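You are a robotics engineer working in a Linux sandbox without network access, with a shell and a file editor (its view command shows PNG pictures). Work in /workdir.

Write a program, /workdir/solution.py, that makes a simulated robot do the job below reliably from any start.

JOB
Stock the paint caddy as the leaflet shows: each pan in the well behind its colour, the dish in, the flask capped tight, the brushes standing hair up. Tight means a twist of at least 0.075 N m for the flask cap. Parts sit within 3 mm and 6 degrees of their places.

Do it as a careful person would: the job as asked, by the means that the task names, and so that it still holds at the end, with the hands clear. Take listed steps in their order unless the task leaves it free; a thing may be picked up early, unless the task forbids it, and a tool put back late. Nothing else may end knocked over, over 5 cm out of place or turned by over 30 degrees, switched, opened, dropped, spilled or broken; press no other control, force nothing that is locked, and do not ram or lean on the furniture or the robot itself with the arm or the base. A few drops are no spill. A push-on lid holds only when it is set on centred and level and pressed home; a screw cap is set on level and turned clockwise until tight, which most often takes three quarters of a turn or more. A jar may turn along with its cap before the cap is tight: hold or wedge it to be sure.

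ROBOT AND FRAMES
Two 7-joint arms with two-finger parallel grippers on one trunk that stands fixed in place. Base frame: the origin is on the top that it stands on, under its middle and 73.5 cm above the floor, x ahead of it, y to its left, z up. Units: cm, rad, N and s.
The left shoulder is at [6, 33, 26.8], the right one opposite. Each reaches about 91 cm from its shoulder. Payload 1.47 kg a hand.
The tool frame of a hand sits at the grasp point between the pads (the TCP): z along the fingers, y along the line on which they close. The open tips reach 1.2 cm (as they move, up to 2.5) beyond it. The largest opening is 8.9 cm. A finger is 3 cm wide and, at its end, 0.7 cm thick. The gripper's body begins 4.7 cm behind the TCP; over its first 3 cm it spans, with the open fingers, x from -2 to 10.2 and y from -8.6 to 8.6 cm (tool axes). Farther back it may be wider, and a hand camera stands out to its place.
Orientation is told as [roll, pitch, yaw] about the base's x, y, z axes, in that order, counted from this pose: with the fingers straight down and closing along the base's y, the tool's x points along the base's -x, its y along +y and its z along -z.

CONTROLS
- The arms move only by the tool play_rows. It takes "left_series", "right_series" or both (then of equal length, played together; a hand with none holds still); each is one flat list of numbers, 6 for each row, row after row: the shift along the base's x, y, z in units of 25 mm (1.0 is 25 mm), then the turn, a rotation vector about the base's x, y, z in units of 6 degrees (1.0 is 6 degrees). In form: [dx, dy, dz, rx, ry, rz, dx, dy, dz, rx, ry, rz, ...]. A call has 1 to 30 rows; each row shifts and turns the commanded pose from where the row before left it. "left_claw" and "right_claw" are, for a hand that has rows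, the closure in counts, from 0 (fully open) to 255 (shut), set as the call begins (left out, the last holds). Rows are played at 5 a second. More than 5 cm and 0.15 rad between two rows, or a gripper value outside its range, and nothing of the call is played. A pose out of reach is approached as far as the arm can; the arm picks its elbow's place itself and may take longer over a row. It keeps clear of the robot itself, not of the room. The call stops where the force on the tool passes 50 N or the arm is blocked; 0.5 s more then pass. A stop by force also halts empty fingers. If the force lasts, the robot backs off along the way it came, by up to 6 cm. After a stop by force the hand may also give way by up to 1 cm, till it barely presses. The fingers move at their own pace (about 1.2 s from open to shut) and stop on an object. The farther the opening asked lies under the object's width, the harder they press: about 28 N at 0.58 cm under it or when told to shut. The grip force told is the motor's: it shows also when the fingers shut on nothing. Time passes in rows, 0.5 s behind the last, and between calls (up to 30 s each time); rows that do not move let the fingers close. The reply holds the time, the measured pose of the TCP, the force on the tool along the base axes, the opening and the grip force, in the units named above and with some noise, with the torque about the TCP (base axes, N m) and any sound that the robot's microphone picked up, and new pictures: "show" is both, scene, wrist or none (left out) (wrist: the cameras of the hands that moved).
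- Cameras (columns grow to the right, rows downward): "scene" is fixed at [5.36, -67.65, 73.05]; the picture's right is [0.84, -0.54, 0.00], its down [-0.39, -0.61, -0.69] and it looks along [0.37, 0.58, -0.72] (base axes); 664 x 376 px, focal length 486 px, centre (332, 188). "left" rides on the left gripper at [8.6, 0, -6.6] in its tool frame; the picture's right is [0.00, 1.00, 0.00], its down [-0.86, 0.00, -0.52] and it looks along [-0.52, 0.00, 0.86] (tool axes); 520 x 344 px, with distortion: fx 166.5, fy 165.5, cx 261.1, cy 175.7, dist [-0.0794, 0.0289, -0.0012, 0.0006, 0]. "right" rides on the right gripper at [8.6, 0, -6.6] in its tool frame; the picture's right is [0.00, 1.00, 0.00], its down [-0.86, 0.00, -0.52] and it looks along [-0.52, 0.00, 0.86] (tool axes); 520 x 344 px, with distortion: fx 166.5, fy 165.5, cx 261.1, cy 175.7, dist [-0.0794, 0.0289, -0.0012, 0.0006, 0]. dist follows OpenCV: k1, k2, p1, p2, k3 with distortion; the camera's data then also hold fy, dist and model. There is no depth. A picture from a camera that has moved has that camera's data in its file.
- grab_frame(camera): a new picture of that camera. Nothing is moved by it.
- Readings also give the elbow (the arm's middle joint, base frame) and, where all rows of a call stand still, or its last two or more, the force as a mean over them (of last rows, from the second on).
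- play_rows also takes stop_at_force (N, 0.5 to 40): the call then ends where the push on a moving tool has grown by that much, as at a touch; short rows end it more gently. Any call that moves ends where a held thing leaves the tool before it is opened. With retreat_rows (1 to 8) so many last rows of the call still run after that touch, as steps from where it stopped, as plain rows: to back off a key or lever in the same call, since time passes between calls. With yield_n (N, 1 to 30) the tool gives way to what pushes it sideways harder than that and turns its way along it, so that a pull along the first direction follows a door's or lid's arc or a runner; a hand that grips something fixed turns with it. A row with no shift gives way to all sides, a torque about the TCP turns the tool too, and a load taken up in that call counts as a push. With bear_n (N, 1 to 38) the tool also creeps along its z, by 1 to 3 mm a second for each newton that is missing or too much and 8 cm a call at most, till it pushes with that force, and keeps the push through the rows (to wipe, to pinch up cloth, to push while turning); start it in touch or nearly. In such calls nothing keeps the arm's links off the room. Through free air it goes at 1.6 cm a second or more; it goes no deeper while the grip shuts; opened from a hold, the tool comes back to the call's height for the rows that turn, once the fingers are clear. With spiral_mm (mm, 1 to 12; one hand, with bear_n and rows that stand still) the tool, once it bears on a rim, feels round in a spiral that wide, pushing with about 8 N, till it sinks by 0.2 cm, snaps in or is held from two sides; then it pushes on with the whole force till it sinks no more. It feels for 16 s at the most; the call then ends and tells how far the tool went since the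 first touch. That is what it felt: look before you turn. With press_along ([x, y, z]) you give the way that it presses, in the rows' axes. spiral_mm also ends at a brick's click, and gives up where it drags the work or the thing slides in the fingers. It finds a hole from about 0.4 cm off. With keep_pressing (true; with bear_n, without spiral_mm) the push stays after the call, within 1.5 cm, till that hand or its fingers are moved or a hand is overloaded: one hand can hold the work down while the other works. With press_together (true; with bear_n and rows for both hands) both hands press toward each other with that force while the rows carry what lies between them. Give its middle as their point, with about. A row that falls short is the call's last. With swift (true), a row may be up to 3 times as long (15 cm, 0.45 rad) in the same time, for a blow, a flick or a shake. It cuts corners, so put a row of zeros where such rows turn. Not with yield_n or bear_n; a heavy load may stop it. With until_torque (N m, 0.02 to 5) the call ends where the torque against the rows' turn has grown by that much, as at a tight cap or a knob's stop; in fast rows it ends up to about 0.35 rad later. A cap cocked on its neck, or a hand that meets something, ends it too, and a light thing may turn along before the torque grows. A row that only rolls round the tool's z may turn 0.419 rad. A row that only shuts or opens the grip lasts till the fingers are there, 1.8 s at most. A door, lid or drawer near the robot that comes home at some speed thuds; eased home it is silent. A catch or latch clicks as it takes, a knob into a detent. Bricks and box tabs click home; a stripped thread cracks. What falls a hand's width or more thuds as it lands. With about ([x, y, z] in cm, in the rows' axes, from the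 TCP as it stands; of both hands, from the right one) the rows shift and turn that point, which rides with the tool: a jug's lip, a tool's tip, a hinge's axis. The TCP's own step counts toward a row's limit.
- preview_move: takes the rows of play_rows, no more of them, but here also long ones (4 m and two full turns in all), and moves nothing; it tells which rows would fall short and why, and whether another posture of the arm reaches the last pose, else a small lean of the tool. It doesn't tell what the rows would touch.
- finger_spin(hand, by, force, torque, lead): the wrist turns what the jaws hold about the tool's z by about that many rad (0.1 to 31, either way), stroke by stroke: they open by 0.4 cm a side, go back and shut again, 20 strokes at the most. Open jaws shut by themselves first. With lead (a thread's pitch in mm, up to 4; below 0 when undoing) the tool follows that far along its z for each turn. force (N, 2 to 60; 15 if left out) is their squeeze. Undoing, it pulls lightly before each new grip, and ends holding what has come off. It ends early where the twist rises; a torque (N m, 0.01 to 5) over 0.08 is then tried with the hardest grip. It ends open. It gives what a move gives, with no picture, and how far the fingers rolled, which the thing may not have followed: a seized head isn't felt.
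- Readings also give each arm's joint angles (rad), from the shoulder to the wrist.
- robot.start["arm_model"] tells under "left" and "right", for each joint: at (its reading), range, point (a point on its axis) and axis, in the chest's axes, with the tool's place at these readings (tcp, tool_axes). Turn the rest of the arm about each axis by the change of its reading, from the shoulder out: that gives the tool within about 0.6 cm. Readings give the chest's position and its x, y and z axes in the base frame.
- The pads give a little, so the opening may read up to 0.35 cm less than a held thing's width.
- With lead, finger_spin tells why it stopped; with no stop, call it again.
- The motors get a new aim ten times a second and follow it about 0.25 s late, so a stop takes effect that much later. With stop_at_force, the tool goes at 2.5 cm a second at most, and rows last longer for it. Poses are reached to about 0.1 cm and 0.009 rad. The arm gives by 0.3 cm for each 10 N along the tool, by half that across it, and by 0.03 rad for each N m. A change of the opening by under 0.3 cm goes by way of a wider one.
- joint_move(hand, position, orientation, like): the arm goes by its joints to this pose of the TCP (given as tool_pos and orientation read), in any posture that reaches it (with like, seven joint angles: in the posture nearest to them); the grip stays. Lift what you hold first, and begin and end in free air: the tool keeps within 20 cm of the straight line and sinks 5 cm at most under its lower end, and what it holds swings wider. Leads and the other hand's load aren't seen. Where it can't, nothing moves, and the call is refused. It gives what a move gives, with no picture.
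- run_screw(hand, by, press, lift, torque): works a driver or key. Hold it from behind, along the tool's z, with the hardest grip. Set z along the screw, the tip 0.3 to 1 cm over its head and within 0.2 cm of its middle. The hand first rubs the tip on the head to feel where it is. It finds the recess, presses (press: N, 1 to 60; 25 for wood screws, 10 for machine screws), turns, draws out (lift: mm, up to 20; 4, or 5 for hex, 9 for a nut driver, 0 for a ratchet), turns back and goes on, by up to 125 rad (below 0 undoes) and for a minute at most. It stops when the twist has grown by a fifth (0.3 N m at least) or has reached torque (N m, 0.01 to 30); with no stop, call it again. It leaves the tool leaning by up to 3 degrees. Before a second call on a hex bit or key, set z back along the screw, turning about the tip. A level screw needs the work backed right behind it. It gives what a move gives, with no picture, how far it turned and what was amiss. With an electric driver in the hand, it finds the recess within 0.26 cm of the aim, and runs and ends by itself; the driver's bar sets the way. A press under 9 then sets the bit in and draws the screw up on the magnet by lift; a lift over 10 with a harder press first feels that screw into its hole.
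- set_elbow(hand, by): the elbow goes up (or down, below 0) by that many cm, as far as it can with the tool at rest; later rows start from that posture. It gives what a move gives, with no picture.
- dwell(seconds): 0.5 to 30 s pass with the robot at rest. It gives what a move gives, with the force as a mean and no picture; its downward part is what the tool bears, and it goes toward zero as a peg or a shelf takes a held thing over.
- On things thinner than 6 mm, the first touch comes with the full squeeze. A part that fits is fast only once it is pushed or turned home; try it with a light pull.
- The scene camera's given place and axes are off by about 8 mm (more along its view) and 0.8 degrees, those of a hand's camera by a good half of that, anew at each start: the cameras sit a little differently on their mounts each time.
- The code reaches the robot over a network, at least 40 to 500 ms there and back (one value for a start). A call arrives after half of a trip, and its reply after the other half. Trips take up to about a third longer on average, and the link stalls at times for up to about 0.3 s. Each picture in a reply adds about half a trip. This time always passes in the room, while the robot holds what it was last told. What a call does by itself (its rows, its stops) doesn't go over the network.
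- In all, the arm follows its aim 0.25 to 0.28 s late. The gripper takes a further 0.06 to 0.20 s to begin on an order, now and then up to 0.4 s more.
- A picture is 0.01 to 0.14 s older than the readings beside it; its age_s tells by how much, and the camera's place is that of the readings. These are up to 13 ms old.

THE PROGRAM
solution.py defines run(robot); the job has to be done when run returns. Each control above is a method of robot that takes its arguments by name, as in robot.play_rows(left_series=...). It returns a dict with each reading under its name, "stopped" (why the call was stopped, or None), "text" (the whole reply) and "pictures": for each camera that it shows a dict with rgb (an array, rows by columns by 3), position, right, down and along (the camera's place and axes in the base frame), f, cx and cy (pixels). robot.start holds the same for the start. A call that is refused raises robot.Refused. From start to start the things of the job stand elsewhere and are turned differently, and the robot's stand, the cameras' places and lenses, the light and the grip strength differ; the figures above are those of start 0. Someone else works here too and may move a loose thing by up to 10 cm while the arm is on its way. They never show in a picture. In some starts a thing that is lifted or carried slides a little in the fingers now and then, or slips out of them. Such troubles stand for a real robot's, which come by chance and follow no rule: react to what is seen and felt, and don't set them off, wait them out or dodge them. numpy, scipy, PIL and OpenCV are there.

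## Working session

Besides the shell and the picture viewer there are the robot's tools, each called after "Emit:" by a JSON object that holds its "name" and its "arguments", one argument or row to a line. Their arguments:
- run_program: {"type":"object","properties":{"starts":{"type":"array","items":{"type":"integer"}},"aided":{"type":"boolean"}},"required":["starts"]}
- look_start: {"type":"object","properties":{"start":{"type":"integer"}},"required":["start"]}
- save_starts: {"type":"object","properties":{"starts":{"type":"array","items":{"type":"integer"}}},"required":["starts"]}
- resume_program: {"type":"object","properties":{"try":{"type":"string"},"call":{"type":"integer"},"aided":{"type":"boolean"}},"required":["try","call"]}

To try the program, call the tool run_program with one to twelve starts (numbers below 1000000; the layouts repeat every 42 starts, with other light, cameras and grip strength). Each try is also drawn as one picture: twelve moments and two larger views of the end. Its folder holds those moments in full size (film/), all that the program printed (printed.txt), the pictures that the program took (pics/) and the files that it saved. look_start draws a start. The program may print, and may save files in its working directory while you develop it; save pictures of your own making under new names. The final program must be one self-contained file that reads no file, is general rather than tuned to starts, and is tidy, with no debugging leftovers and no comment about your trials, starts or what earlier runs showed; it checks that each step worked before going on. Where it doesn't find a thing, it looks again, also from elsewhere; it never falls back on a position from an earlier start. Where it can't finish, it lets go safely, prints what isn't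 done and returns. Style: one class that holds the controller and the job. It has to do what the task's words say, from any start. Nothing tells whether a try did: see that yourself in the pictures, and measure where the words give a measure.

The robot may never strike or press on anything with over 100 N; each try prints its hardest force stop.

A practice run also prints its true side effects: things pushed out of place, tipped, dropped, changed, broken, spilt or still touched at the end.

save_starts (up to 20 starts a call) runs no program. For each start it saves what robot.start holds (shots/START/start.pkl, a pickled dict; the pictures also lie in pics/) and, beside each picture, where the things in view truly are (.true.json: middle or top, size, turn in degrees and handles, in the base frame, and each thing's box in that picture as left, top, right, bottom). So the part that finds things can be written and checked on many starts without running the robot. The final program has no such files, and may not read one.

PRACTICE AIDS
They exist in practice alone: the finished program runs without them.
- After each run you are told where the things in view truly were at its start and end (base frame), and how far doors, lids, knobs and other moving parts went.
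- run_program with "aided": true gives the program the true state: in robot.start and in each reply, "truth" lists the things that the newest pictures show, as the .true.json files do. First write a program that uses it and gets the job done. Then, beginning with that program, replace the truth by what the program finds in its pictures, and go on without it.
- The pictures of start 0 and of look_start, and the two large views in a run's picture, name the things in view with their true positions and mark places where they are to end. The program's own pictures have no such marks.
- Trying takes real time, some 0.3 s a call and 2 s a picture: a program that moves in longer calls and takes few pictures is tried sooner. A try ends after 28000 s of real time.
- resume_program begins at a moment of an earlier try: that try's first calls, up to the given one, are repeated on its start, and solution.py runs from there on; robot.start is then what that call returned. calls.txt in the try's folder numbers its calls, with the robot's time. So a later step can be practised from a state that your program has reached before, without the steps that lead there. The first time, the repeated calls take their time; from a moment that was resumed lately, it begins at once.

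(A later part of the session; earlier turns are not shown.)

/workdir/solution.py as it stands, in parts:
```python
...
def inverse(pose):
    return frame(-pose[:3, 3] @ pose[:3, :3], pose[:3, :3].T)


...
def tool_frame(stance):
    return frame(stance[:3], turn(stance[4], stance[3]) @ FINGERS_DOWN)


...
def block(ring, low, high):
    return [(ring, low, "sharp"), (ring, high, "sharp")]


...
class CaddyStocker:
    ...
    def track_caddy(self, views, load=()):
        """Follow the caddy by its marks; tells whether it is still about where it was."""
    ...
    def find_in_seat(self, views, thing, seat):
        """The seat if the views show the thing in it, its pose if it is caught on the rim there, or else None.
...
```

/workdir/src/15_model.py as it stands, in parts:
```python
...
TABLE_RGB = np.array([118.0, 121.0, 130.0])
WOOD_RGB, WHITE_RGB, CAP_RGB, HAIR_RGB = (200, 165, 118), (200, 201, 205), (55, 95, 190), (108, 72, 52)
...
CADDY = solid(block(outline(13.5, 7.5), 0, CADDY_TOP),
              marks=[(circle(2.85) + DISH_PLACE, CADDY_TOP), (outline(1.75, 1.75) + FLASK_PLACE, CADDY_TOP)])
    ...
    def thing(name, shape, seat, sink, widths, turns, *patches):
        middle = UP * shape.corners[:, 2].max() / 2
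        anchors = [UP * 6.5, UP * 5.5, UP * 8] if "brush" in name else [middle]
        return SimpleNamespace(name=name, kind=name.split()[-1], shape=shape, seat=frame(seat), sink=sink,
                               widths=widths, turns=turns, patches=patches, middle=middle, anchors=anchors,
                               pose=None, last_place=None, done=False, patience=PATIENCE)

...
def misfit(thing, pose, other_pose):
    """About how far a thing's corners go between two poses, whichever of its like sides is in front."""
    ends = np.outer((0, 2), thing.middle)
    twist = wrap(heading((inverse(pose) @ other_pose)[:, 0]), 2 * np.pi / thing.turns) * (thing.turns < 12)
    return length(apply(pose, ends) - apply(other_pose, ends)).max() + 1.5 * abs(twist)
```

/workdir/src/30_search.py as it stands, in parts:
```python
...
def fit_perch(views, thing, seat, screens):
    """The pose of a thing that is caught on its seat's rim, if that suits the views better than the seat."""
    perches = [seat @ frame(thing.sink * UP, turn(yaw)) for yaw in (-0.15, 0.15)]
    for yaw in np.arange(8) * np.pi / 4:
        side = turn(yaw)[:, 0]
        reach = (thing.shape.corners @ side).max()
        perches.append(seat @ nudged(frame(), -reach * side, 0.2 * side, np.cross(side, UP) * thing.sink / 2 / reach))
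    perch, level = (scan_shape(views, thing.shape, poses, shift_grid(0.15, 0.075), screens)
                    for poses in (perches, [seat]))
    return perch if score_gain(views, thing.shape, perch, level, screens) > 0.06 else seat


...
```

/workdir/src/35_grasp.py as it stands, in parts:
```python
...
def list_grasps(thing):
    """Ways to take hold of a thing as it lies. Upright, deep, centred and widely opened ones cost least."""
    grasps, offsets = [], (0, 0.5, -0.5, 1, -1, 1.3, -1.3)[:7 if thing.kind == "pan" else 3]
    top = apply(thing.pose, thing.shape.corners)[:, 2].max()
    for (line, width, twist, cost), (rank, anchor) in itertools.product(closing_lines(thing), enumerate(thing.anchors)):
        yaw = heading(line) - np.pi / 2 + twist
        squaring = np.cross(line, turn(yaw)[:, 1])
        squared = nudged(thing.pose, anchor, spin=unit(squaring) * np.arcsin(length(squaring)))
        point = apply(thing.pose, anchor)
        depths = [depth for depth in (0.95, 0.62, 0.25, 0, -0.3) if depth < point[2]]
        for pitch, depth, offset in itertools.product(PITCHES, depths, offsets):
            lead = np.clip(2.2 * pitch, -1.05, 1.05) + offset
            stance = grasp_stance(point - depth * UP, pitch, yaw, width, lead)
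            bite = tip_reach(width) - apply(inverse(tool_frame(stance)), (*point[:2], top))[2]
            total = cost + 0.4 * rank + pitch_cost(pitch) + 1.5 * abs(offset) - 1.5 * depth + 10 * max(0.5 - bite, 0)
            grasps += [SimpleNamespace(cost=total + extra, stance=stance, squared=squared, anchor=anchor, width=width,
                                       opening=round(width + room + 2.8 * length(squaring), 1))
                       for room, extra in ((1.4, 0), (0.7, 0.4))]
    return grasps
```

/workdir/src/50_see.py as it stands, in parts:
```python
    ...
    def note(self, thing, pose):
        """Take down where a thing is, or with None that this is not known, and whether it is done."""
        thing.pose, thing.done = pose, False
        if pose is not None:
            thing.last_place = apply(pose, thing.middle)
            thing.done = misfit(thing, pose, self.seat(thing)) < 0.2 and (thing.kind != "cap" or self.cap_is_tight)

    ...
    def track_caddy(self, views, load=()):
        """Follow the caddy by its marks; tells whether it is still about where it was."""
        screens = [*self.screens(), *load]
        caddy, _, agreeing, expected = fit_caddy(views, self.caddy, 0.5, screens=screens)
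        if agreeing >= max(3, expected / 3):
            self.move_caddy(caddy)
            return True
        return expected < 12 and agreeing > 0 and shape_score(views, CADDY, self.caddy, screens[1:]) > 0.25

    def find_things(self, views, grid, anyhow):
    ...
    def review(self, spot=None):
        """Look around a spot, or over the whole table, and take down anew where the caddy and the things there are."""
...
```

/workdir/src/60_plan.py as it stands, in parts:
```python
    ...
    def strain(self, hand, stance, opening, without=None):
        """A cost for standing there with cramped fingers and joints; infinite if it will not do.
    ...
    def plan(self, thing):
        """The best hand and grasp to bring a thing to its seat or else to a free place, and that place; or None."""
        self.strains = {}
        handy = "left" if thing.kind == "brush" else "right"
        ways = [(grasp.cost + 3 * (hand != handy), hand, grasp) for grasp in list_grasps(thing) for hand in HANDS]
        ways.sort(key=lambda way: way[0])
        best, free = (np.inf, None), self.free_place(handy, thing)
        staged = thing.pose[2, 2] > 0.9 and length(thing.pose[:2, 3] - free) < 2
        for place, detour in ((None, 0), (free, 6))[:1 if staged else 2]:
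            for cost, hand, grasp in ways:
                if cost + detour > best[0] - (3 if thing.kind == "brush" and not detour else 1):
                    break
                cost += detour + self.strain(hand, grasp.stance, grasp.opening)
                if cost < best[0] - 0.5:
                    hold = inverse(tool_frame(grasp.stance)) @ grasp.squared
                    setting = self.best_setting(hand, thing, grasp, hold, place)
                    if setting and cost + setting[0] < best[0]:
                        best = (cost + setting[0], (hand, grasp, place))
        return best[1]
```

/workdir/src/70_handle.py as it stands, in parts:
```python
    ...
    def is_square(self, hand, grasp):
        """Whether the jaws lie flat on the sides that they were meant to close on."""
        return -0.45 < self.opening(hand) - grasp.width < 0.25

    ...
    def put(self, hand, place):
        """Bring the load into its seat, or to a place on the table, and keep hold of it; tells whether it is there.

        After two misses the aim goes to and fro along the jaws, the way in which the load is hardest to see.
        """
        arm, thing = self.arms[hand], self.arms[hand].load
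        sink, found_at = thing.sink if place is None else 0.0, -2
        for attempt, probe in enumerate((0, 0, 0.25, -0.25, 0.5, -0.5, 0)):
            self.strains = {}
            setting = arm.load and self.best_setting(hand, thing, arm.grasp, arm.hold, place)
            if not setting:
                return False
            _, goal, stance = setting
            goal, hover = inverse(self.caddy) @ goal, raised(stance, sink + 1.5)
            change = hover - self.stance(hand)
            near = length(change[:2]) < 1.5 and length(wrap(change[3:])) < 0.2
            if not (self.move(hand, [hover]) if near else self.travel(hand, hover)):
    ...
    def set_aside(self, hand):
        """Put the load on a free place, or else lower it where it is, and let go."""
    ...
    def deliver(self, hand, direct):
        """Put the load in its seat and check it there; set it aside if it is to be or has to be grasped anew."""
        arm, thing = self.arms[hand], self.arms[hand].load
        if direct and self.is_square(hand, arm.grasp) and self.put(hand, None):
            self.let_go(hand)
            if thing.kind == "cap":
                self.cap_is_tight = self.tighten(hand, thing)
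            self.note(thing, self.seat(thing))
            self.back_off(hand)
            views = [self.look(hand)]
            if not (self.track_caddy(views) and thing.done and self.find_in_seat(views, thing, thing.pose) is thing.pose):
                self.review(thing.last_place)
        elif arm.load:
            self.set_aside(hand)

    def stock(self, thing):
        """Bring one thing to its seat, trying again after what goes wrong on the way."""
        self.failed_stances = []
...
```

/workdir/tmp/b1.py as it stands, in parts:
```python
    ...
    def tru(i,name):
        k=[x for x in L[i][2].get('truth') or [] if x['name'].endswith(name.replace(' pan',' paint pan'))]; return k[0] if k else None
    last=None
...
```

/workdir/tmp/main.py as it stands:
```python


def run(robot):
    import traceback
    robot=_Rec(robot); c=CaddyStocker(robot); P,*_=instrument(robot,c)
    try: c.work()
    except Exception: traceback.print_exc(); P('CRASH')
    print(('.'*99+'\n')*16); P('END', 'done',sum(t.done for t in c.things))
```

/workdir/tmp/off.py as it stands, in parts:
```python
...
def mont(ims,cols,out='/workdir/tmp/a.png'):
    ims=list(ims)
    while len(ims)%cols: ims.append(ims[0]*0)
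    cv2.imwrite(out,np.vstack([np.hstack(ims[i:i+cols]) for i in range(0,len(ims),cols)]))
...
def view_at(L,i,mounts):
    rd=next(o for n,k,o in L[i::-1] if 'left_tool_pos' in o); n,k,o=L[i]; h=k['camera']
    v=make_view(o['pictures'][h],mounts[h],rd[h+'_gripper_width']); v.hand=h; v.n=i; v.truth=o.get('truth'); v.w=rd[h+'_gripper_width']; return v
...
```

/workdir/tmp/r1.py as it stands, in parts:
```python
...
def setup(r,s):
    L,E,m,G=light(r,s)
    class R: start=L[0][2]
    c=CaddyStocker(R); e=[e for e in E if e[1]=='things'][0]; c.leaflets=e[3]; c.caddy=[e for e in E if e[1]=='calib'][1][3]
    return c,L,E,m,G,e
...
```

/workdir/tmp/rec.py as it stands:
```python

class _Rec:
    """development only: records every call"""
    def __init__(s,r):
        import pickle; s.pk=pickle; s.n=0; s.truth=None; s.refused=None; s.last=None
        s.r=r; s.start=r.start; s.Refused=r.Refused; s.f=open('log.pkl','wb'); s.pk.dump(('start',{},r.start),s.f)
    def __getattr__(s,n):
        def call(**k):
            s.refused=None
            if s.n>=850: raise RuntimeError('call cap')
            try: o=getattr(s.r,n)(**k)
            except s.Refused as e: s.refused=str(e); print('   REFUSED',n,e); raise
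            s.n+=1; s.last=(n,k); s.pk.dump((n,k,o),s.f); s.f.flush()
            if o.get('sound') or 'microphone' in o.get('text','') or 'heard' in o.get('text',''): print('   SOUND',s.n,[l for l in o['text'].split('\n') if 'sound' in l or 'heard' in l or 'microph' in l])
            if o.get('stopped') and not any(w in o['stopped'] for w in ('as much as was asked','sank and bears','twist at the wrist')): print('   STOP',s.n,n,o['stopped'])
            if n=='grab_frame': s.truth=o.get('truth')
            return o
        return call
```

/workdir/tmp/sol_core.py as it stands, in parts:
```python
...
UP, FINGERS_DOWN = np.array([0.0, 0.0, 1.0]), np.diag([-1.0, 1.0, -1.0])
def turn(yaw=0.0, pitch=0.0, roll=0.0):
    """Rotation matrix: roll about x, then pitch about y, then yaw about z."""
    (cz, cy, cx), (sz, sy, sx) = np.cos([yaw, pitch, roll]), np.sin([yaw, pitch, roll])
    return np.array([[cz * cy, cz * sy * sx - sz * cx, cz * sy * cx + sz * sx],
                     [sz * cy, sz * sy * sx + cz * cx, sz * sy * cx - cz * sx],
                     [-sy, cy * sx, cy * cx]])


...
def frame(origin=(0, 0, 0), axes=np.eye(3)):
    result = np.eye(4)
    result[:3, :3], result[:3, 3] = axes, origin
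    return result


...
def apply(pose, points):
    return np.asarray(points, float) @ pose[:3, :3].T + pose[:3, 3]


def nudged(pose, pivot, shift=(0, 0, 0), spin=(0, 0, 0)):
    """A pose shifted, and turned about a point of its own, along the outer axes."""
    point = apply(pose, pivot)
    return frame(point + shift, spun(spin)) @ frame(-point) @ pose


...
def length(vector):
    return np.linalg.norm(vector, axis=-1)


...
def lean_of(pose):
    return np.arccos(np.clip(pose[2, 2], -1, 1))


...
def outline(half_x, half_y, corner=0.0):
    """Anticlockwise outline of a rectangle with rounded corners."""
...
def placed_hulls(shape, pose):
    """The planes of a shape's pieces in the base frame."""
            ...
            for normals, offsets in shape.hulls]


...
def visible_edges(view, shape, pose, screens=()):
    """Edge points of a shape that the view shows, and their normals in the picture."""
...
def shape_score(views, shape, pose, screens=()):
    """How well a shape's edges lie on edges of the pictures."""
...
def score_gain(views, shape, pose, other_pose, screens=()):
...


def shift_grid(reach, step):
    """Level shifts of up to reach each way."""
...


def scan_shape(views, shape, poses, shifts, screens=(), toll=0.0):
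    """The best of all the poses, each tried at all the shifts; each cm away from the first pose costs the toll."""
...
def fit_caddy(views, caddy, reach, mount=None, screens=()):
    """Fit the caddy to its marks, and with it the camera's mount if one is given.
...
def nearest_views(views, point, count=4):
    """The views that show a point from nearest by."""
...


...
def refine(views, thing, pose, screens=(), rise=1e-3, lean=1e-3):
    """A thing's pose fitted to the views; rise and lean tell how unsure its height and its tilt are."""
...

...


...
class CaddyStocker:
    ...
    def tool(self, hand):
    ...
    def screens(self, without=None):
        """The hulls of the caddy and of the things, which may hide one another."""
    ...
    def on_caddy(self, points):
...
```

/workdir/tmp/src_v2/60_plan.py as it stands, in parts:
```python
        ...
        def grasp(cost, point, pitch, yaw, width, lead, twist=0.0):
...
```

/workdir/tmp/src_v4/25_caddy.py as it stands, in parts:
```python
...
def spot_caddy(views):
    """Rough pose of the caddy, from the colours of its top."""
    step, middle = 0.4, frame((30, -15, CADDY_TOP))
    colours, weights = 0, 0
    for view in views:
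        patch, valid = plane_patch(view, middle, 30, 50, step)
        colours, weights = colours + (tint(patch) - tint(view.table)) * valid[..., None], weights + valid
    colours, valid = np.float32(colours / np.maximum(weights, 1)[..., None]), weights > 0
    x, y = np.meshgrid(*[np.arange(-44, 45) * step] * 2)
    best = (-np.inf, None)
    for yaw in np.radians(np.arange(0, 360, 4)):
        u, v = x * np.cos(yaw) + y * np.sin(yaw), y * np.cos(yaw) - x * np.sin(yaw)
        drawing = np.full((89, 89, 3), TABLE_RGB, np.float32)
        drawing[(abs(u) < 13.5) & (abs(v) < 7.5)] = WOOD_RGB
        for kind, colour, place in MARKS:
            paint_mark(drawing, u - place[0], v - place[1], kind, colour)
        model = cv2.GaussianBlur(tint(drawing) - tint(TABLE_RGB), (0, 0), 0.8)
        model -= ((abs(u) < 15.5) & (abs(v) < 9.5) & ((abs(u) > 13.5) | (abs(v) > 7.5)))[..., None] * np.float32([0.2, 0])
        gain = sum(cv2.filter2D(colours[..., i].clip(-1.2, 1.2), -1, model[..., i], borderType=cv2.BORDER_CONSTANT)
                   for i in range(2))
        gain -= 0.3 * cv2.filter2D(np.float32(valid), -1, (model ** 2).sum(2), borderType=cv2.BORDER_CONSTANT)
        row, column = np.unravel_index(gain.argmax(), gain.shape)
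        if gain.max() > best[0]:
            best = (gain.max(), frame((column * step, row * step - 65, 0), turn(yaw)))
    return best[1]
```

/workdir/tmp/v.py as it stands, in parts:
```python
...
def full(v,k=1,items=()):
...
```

```bash
cd /workdir/tmp && cat > s10.py <<'EOF'
"perch by refined tilt, pans"
from r1 import *
def test(views,t,seat,scr):
    perches = [seat @ frame(t.sink * UP, turn(yaw)) for yaw in (-0.15, 0.15)]
    for yaw in np.arange(8) * np.pi / 4:
        side = turn(yaw)[:, 0]; reach = (t.shape.corners @ side).max()
        perches.append(seat @ nudged(frame(), -reach * side, 0.2 * side, np.cross(side, UP) * t.sink / 2 / reach))
    P=[scan_shape(views, t.shape, poses, shift_grid(0.15, 0.075), scr) for poses in (perches, [seat])]
    g=score_gain(views,t.shape,*P,scr)
    best=max((refine(views,t,p,scr,.3,.1) for p in P),key=lambda p:shape_score(views,t.shape,p,scr))
    z=apply(best,t.shape.corners*(1,1,0))[:,2]-seat[2,3]
    return round(np.ptp(z),2),round(z.max(),2),round(g,2),round(score_gain(views,t.shape,best,P[1],scr),2)
for a in sys.argv[1:]:
    r,s=a.split('_'); c,L,E,m,G,e=setup(r,s); cnt=0; out=[]
    for i,ev in enumerate(E):
        end=next((x for x in E[i+1:] if x[1]=='state'),None)
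        if end is None: break
        c.caddy=end[2]
        if ev[1]=='before' and ev[5] is not None and c.on_caddy(np.array(ev[5])):
            cnt+=1
            if cnt>2 and not (a=='018_74' and 490<ev[0]<700): continue
            idx=[g for g in G if ev[0]<g<=end[0]][:4]
        elif ev[1]=='placed' and ev[0]<520: idx=[ev[0]]
        else: continue
        vs=[view_at(L,g,m) for g in idx]; tru={t['name']:t for v in vs for t in v.truth or []}; st={}
        for t in c.things:
            k=[x for n,x in tru.items() if n.endswith(t.name.replace(' pan',' paint pan'))]
            seat=c.seat(t); st[t.name]=k[0]['tilt'] if k and length(np.array(k[0]['centre'])-apply(seat,t.middle))<.8 else None
            t.pose=seat if st[t.name] is not None or end[4][t.name][1] else None; t.last_place=apply(seat,t.middle)
        for t in c.things:
            if t.kind not in ('pan',) or st[t.name] is None or (len(vs)==1 and t.name!=ev[2]): continue
            out.append((len(vs),st[t.name]>3,*map(float,test(nearest_views(vs,t.last_place),t,c.seat(t),c.screens(t))),t.name[:5],ev[0]))
    for k in (1,4): print(s,k,'level',sorted([o[2:] for o in out if o[0]==k and not o[1]])[-3:],'ASLANT',[o[2:] for o in out if o[0]==k and o[1]],flush=True)
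    del L
EOF
(timeout 560 python3 s10.py 019_63 019_43 019_57 019_50 > s9a.txt 2>&1 & timeout 560 python3 s10.py 018_74 019_54 019_74 018_47 > s9b.txt 2>&1; wait); cat s9a.txt s9b.txt
```

```text
63 1 level [(0.56, 0.79, 0.03, 0.02, 'red p', 146), (0.61, 0.89, 0.04, 0.01, 'brown', 270), (0.62, 0.86, 0.06, 0.06, 'grey ', 253)] ASLANT []
63 4 level [(0.74, 0.79, -0.01, -0.02, 'yello', 350), (0.76, 0.56, -0.02, 0.01, 'grey ', 456), (0.79, 0.56, 0.04, 0.06, 'brown', 456)] ASLANT []
43 1 level [(0.23, 0.34, -0.01, 0.05, 'beige', 315), (0.35, 0.3, -0.04, 0.04, 'green', 333), (0.58, 0.58, 0.02, 0.01, 'grey ', 266)] ASLANT []
43 4 level [(0.76, 0.58, 0.02, 0.03, 'grey ', 549), (0.77, 0.56, 0.0, 0.0, 'yello', 549), (0.81, 0.57, 0.01, 0.02, 'brown', 549)] ASLANT []
57 1 level [(0.55, 0.69, 0.0, -0.0, 'orang', 198), (0.55, 0.88, 0.01, 0.02, 'teal ', 349), (0.57, 0.65, -0.0, 0.01, 'pink ', 144)] ASLANT []
57 4 level [(0.59, 0.3, 0.01, 0.01, 'blue ', 481), (0.87, 0.69, 0.01, 0.03, 'green', 481), (0.91, 0.64, 0.03, 0.03, 'brown', 481)] ASLANT []
50 1 level [(0.52, 0.57, -0.01, 0.01, 'purpl', 132), (0.61, 0.82, 0.01, 0.02, 'yello', 217), (0.67, 0.75, -0.01, 0.05, 'brown', 278)] ASLANT []
50 4 level [(0.47, 0.5, 0.06, 0.05, 'purpl', 357), (0.47, 0.56, 0.07, 0.05, 'pink ', 357), (0.49, 0.32, -0.01, 0.05, 'blue ', 406)] ASLANT []
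74 1 level [(0.11, -0.0, 0.01, 0.01, 'purpl', 107), (0.13, -0.03, -0.09, 0.01, 'pink ', 126), (0.73, 0.59, 0.03, 0.06, 'yello', 509)] ASLANT [(0.7, 0.67, 0.14, 0.15, 'orang', 491)]
74 4 level [(0.42, 0.25, -0.03, 0.02, 'red p', 169), (0.42, 0.29, -0.03, 0.01, 'pink ', 194), (0.42, 0.4, -0.04, -0.01, 'purpl', 169)] ASLANT []
54 1 level [(0.51, 0.67, 0.01, 0.01, 'orang', 259), (0.54, 0.41, 0.02, 0.06, 'brown', 375), (0.65, 0.86, 0.01, 0.03, 'yello', 284)] ASLANT []
54 4 level [(0.79, 0.84, 0.02, 0.04, 'orang', 566), (0.83, 0.65, -0.01, 0.0, 'pink ', 566), (0.84, 0.57, 0.02, 0.03, 'yello', 601)] ASLANT []
74 1 level [(0.49, 0.51, -0.02, 0.03, 'brown', 314), (0.59, 0.76, 0.01, 0.01, 'yello', 244), (0.63, 0.43, -0.05, -0.02, 'black', 262)] ASLANT []
74 4 level [(0.69, 0.63, 0.02, 0.04, 'grey ', 497), (0.75, 0.42, 0.01, 0.03, 'black', 497), (0.75, 0.45, 0.04, 0.04, 'brown', 497)] ASLANT []
47 1 level [(0.45, 0.39, 0.05, 0.1, 'brown', 311), (0.56, 0.49, -0.03, 0.01, 'green', 350), (0.68, 0.61, 0.04, 0.02, 'red p', 207)] ASLANT []
47 4 level [] ASLANT []
```

```bash
cd /workdir/tmp && cat > u1.py <<'EOF'
from r1 import *
ims=[]
for a,calls in (('019_50',(344,382,406,511)),('019_43',(520,549)),('019_57',(409,)),('019_54',(519,539,566,601))):
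    r,s=a.split('_'); c,L,E,m,G,e=setup(r,s); T={t.name:t for t in c.things}
    for n in calls:
        st=[x for x in E if x[1]=='state' and x[0]<=n][-1]; c.caddy=st[2]
        for t in c.things: t.pose=st[4][t.name][0]
        v=view_at(L,n,m); h=[x for x in E if x[1]=='hold' and x[0]==n]; load=[]
        if h: T[h[0][2]].pose=None; load=placed_hulls(T[h[0][2]].shape,v.tool@h[0][4])
        scr=[*c.screens(),*load]; _,_,ag,ex=fit_caddy([v],c.caddy,.5,screens=scr)
        p=scan_shape([v],CADDY,[c.caddy],shift_grid(.4,.1),scr[1:])
        far=[shape_score([v],CADDY,frame(d)@c.caddy,scr[1:]) for d in shift_grid(3,1) if length(d)>0]
        print(a,n,'agree',ag,'exp',ex,'score %.2f'%shape_score([v],CADDY,c.caddy,scr[1:]),'scan %.2f'%shape_score([v],CADDY,p,scr[1:]),(p-c.caddy)[:2,3],'far %.2f'%max(far),len(visible_edges(v,CADDY,c.caddy,scr[1:])[0]))
        ims.append(full(v,1,[(CADDY,c.caddy)]))
    del L
mont(ims,3)
EOF
python3 u1.py
```

```text
019_50 344 agree 0 exp 2 score 0.68 scan 0.68 [0. 0.] far 0.16 176
019_50 382 agree 0 exp 3 score 0.67 scan 0.67 [0. 0.] far 0.16 180
019_50 406 agree 0 exp 2 score 0.60 scan 0.61 [0.  0.1] far 0.23 240
019_50 511 agree 0 exp 6 score 0.67 scan 0.69 [0.1 0. ] far 0.42 313
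019_43 520 agree 0 exp 0 score 0.65 scan 0.63 [ 0.  -0.1] far 0.59 47
019_43 549 agree 0 exp 0 score 0.71 scan 0.71 [0. 0.] far 0.49 124
019_57 409 agree 1 exp 1 score 0.58 scan 0.58 [0. 0.] far 0.31 274
019_54 519 agree 0 exp 7 score 0.58 scan 0.63 [-0.1  0.1] far 0.40 275
019_54 539 agree 0 exp 7 score 0.57 scan 0.61 [-0.1  0.1] far 0.38 273
019_54 566 agree 0 exp 8 score 0.59 scan 0.61 [-0.1  0. ] far 0.43 351
019_54 601 agree 0 exp 6 score 0.59 scan 0.61 [-0.1  0. ] far 0.46 419
```

View /workdir/tmp/a.png

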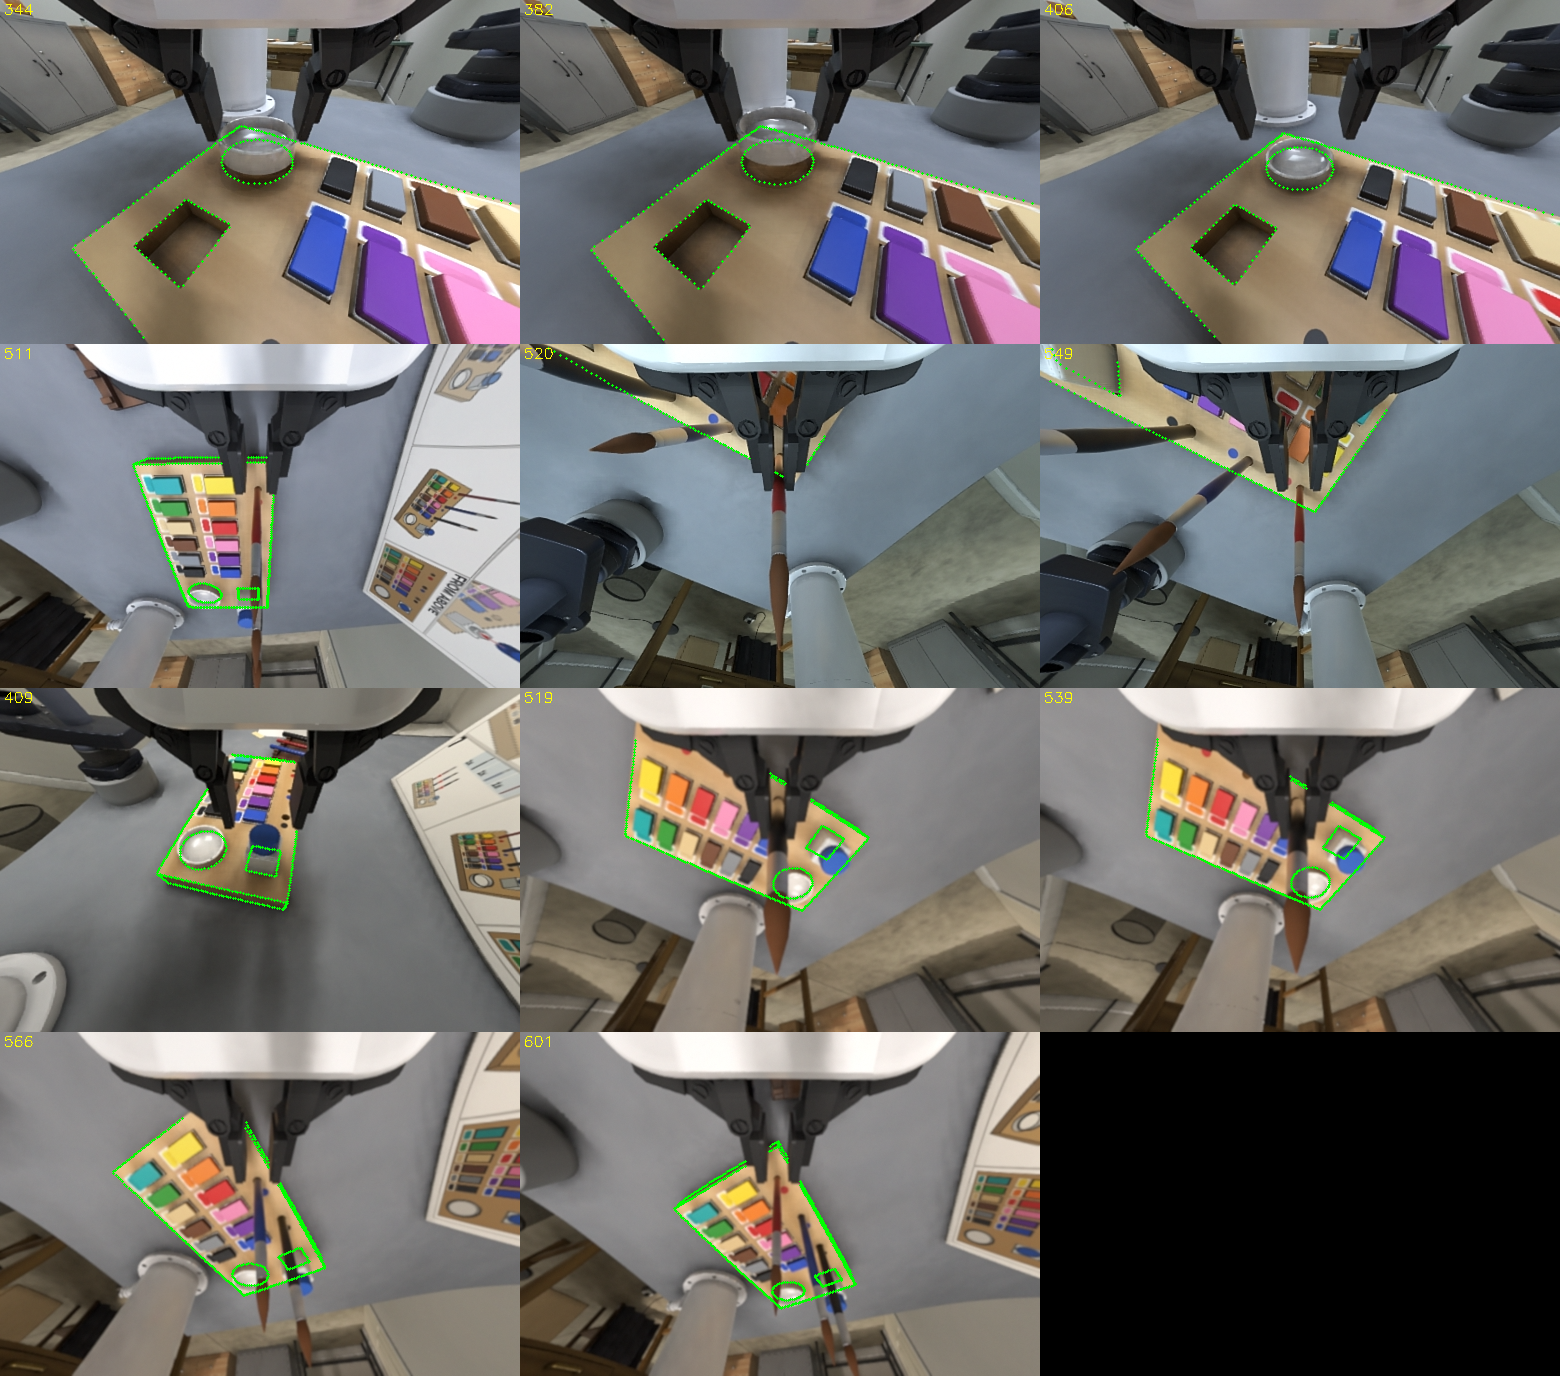

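```bash
cd /workdir && cp -r src tmp/src_v5 && python3 - <<'EOF'
import re
def sub(f,a,b):
    s=open('src/'+f).read(); assert s.count(a)==1,(f,a,s.count(a)); open('src/'+f,'w').write(s.replace(a,b))
sub('30_search.py','''    return perch if score_gain(views, thing.shape, perch, level, screens) > 0.06 else seat
''','''    if thing.kind == "dish":
        perch = refine(views, thing, perch, screens, rise=0.3, lean=0.1)
    gain = score_gain(views, thing.shape, perch, level, screens)
    return perch if (gain > 0 and lean_of(perch) > 0.06 if thing.kind == "dish" else gain > 0.065) else seat
''')
sub('50_see.py','misfit(thing, pose, self.seat(thing)) < 0.2','misfit(thing, pose, self.seat(thing)) < 0.1')
sub('50_see.py','''        """Follow the caddy by its marks; tells whether it is still about where it was."""''',
 '''        """Tells whether the caddy is still about where it was, by its marks, which it follows, or by its outline."""''')
sub('50_see.py','''        return expected < 12 and agreeing > 0 and shape_score(views, CADDY, self.caddy, screens[1:]) > 0.25
''','''        return expected < 12 and shape_score(views, CADDY, self.caddy, screens[1:]) > (0.3 if agreeing else 0.5)
''')
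sub('35_grasp.py','''    """Ways to take hold of a thing as it lies. Upright, deep, centred and widely opened ones cost least."""''',
'''    """Ways to take hold of a thing as it lies. Upright, deep, centred and widely opened ones cost least.

    A grasp is exact unless it twists across the thing's longest side, where friction may keep it askew.
    """''')
sub('35_grasp.py','''                                       opening=round(width + room + 2.8 * length(squaring), 1))''',
'''                                       opening=round(width + room + 2.8 * length(squaring), 1),
                                       exact=twist == 0 or width < max(thing.widths))''')
sub('60_plan.py','''                cost += detour + self.strain(hand, grasp.stance, grasp.opening)
''','''                cost += detour + (self.strain(hand, grasp.stance, grasp.opening) if grasp.exact or detour else np.inf)
''')
sub('70_handle.py','''        arm, thing = self.arms[hand], self.arms[hand].load
        if direct and self.is_square(hand, arm.grasp) and self.put(hand, None):
''','''        arm, thing = self.arms[hand], self.arms[hand].load
        direct = direct and self.is_square(hand, arm.grasp)
        if direct and self.put(hand, None):
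''')
sub('70_handle.py','''        elif arm.load:
            self.set_aside(hand)
''','''        elif arm.load:
            self.set_aside(hand)
            if direct:
                self.review(self.seat(thing)[:3, 3])
''')
EOF
./build.sh; awk 'length>120{print FILENAME":"FNR": "length": "$0}' src/*.py
```

```text
src/12_robot.py:18: 123:            "left": [(44, -1.0, 19, 0.45, 1.0), (42, -0.5, 19, 0.4, 1.5), (33, -0.4, 19, 0.45, 0.8), (42, 0, 19, 0.4, 1.5)]}
src/12_robot.py:32: 123:         return [(outline(np.ptp(xs) / 2, np.ptp(ys) / 2) + (np.mean(xs), np.mean(ys)), z, "sharp") for xs, ys, z in levels]
src/12_robot.py:73: 121:             return angles, min(*angles - arm.limits[:, 0], *arm.limits[:, 1] - angles, angles[3] - 0.7, angles[5] - 0.15)
src/15_model.py:39: 123: PAN = solid([(outline(0.91, 1.51), 0.87, None), (outline(0.91, 1.51), 1.43, "sharp")], block(outline(0.98, 1.57), 0, 0.87))
src/25_caddy.py:81: 122:         model -= ((abs(u) < 15.5) & (abs(v) < 9.5) & ((abs(u) > 13.5) | (abs(v) > 7.5)))[..., None] * np.float32([0.2, 0])
src/70_handle.py:35: 125:         hold = frame(short) @ inverse(tool_frame(grasp.stance)) @ (grasp.squared if self.is_square(hand, grasp) else planned)
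src/70_handle.py:129: 122:             if not (self.track_caddy(views) and thing.done and self.find_in_seat(views, thing, thing.pose) is thing.pose):
src/70_handle.py:175: 121:                 print(f"Not done: the {thing.name} is not {'screwed tight' if thing.kind == 'cap' else 'in its place'}.")
```

```bash
cd /workdir && python3 - <<'EOF'
def sub(f,a,b):
    s=open('src/'+f).read(); assert s.count(a)==1,(f,a,s.count(a)); open('src/'+f,'w').write(s.replace(a,b))
sub('12_robot.py','''(33, -0.4, 19, 0.45, 0.8), (42, 0, 19, 0.4, 1.5)]}''','''(33, -0.4, 19, 0.45, 0.8),
                    (42, 0, 19, 0.4, 1.5)]}''')
sub('12_robot.py','''(np.mean(xs), np.mean(ys)), z, "sharp") for xs, ys, z in levels]''','''(np.mean(xs), np.mean(ys)), z, "sharp")
                for xs, ys, z in levels]''')
sub('12_robot.py','''            return angles, min(*angles - arm.limits[:, 0], *arm.limits[:, 1] - angles, angles[3] - 0.7, angles[5] - 0.15)
''','''            low, high = arm.limits.T
            return angles, min(*angles - low, *high - angles, angles[3] - 0.7, angles[5] - 0.15)
''')
sub('15_model.py','''1.43, "sharp")], block(outline(0.98, 1.57), 0, 0.87))''','''1.43, "sharp")],
            block(outline(0.98, 1.57), 0, 0.87))''')
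sub('25_caddy.py','''        drawing = np.full((89, 89, 3), TABLE_RGB, np.float32)
        drawing[(abs(u) < 13.5) & (abs(v) < 7.5)] = WOOD_RGB
''','''        drawing, beyond = np.full((89, 89, 3), TABLE_RGB, np.float32), np.maximum(abs(u) - 13.5, abs(v) - 7.5)
        drawing[beyond < 0] = WOOD_RGB
''')
sub('25_caddy.py','''        model -= ((abs(u) < 15.5) & (abs(v) < 9.5) & ((abs(u) > 13.5) | (abs(v) > 7.5)))[..., None] * np.float32([0.2, 0])
''','''        model[(0 < beyond) & (beyond < 2), 0] -= 0.2
''')
sub('70_handle.py','''        hold = frame(short) @ inverse(tool_frame(grasp.stance)) @ (grasp.squared if self.is_square(hand, grasp) else planned)
''','''        gripped = grasp.squared if self.is_square(hand, grasp) else planned
        hold = frame(short) @ inverse(tool_frame(grasp.stance)) @ gripped
''')
sub('70_handle.py','''            if not (self.track_caddy(views) and thing.done and self.find_in_seat(views, thing, thing.pose) is thing.pose):
''','''            tracked = self.track_caddy(views)
            if not (tracked and thing.done and self.find_in_seat(views, thing, thing.pose) is thing.pose):
''')
sub('70_handle.py','''                print(f"Not done: the {thing.name} is not {'screwed tight' if thing.kind == 'cap' else 'in its place'}.")
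''','''                wanted = "screwed on tight" if thing.kind == "cap" else "in its place"
                print(f"Not done: the {thing.name} is not {wanted}.")
''')
s=open('src/20_vision.py').read(); open('src/20_vision.py','w').write(s.rstrip('\n')+'\n')
s=open('src/25_caddy.py').read(); open('src/25_caddy.py','w').write('\n\n'+s.lstrip('\n'))
EOF
./build.sh; awk 'length>120{print FILENAME":"FNR": "length": "$0}' src/*.py; grep -n -B3 '^# -----' solution.py | head -60; python3 -m pyflakes solution.py 2>&1 | head; ./build.sh tmp/rec.py tmp/dbg.py tmp/main.py; cd tmp; rm dish.pkl; timeout 400 python3 p2.py 12 8; timeout 200 python3 s8.py 019_63
```

```text
13-from scipy.optimize import least_squares, linear_sum_assignment
14-from scipy.spatial.transform import Rotation
15-
16:# ---------------------------------------------------------------- geometry
--
206-    return gap
207-
208-
209:# ---------------------------------------------------------------- the robot
--
286-    return angles, -1.0
287-
288-
289:# ---------------------------------------------------------------- the things
--
378-    twist = wrap(heading((inverse(pose) @ other_pose)[:, 0]), 2 * np.pi / thing.turns) * (thing.turns < 12)
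379-    return length(apply(pose, ends) - apply(other_pose, ends)).max() + 1.5 * abs(twist)
380-
381:# ---------------------------------------------------------------- pictures
--
561-    return values
562-
563-
564:# ---------------------------------------------------------------- the caddy's marks
--
649-    return best[1]
650-
651-
652:# ---------------------------------------------------------------- searching the table
--
828-    return [(things[i], poses[i, j]) for i, j in zip(*linear_sum_assignment(costs)) if (i, j) in poses]
829-
830-
831:# ---------------------------------------------------------------- grasps
--
882-    return grasps
883-
884-
885:# ---------------------------------------------------------------- the controller and the job
python3.13: No module named pyflakes
12
    29s
    red pan r r40.3>22.6 p0.00>0.00 w3.2 o4.6 d0.00 play 0.32 0.06 1s
    black pan r r32.6>14.7 p-0.50>-0.50 w2.0 o3.4 d0.02 play 0.84 0.23 4s
    grey pan r STAGE r10.2>35.9 p-0.50>-0.50 w3.2 o5.4 d0.64 play 0.06 0.94 4s
    teal pan r r16.9>21.6 p-0.30>-0.30 w3.2 o4.6 d0.01 play 0.07 0.24 2s
    flask r r37.3>23.0 p0.00>0.00 w3.4 o4.8 d0.95 play 0.34 0.08 0s
8
    20s
    blue pan r r16.6>26.9 p-0.30>-0.30 w2.0 o3.4 d0.01 play 0.12 0.42 2s
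    orange pan r STAGE r9.7>34.0 p-0.50>-0.50 w2.0 o5.6 d0.64 play 0.05 0.90 5s
    grey pan r r14.8>25.7 p0.62>0.62 w3.2 o4.6 d0.03 play 0.11 0.13 3s
    beige pan r r21.6>30.3 p0.00>0.00 w3.2 o4.6 d0.00 play 0.02 0.32 1s
019_63 54 54
```

```bash
cd /workdir && sed -i '1s/^/\n/' src/20_vision.py && ./build.sh tmp/rec.py tmp/dbg.py tmp/main.py && sed -n 378,384p solution.py; df -h /workdir | tail -1; du -sh runs
```

```text
    twist = wrap(heading((inverse(pose) @ other_pose)[:, 0]), 2 * np.pi / thing.turns) * (thing.turns < 12)
    return length(apply(pose, ends) - apply(other_pose, ends)).max() + 1.5 * abs(twist)


# ---------------------------------------------------------------- pictures

def project(view, points):
/dev/vda        252G  4.8G   77G   6% /
3.3G	runs
```

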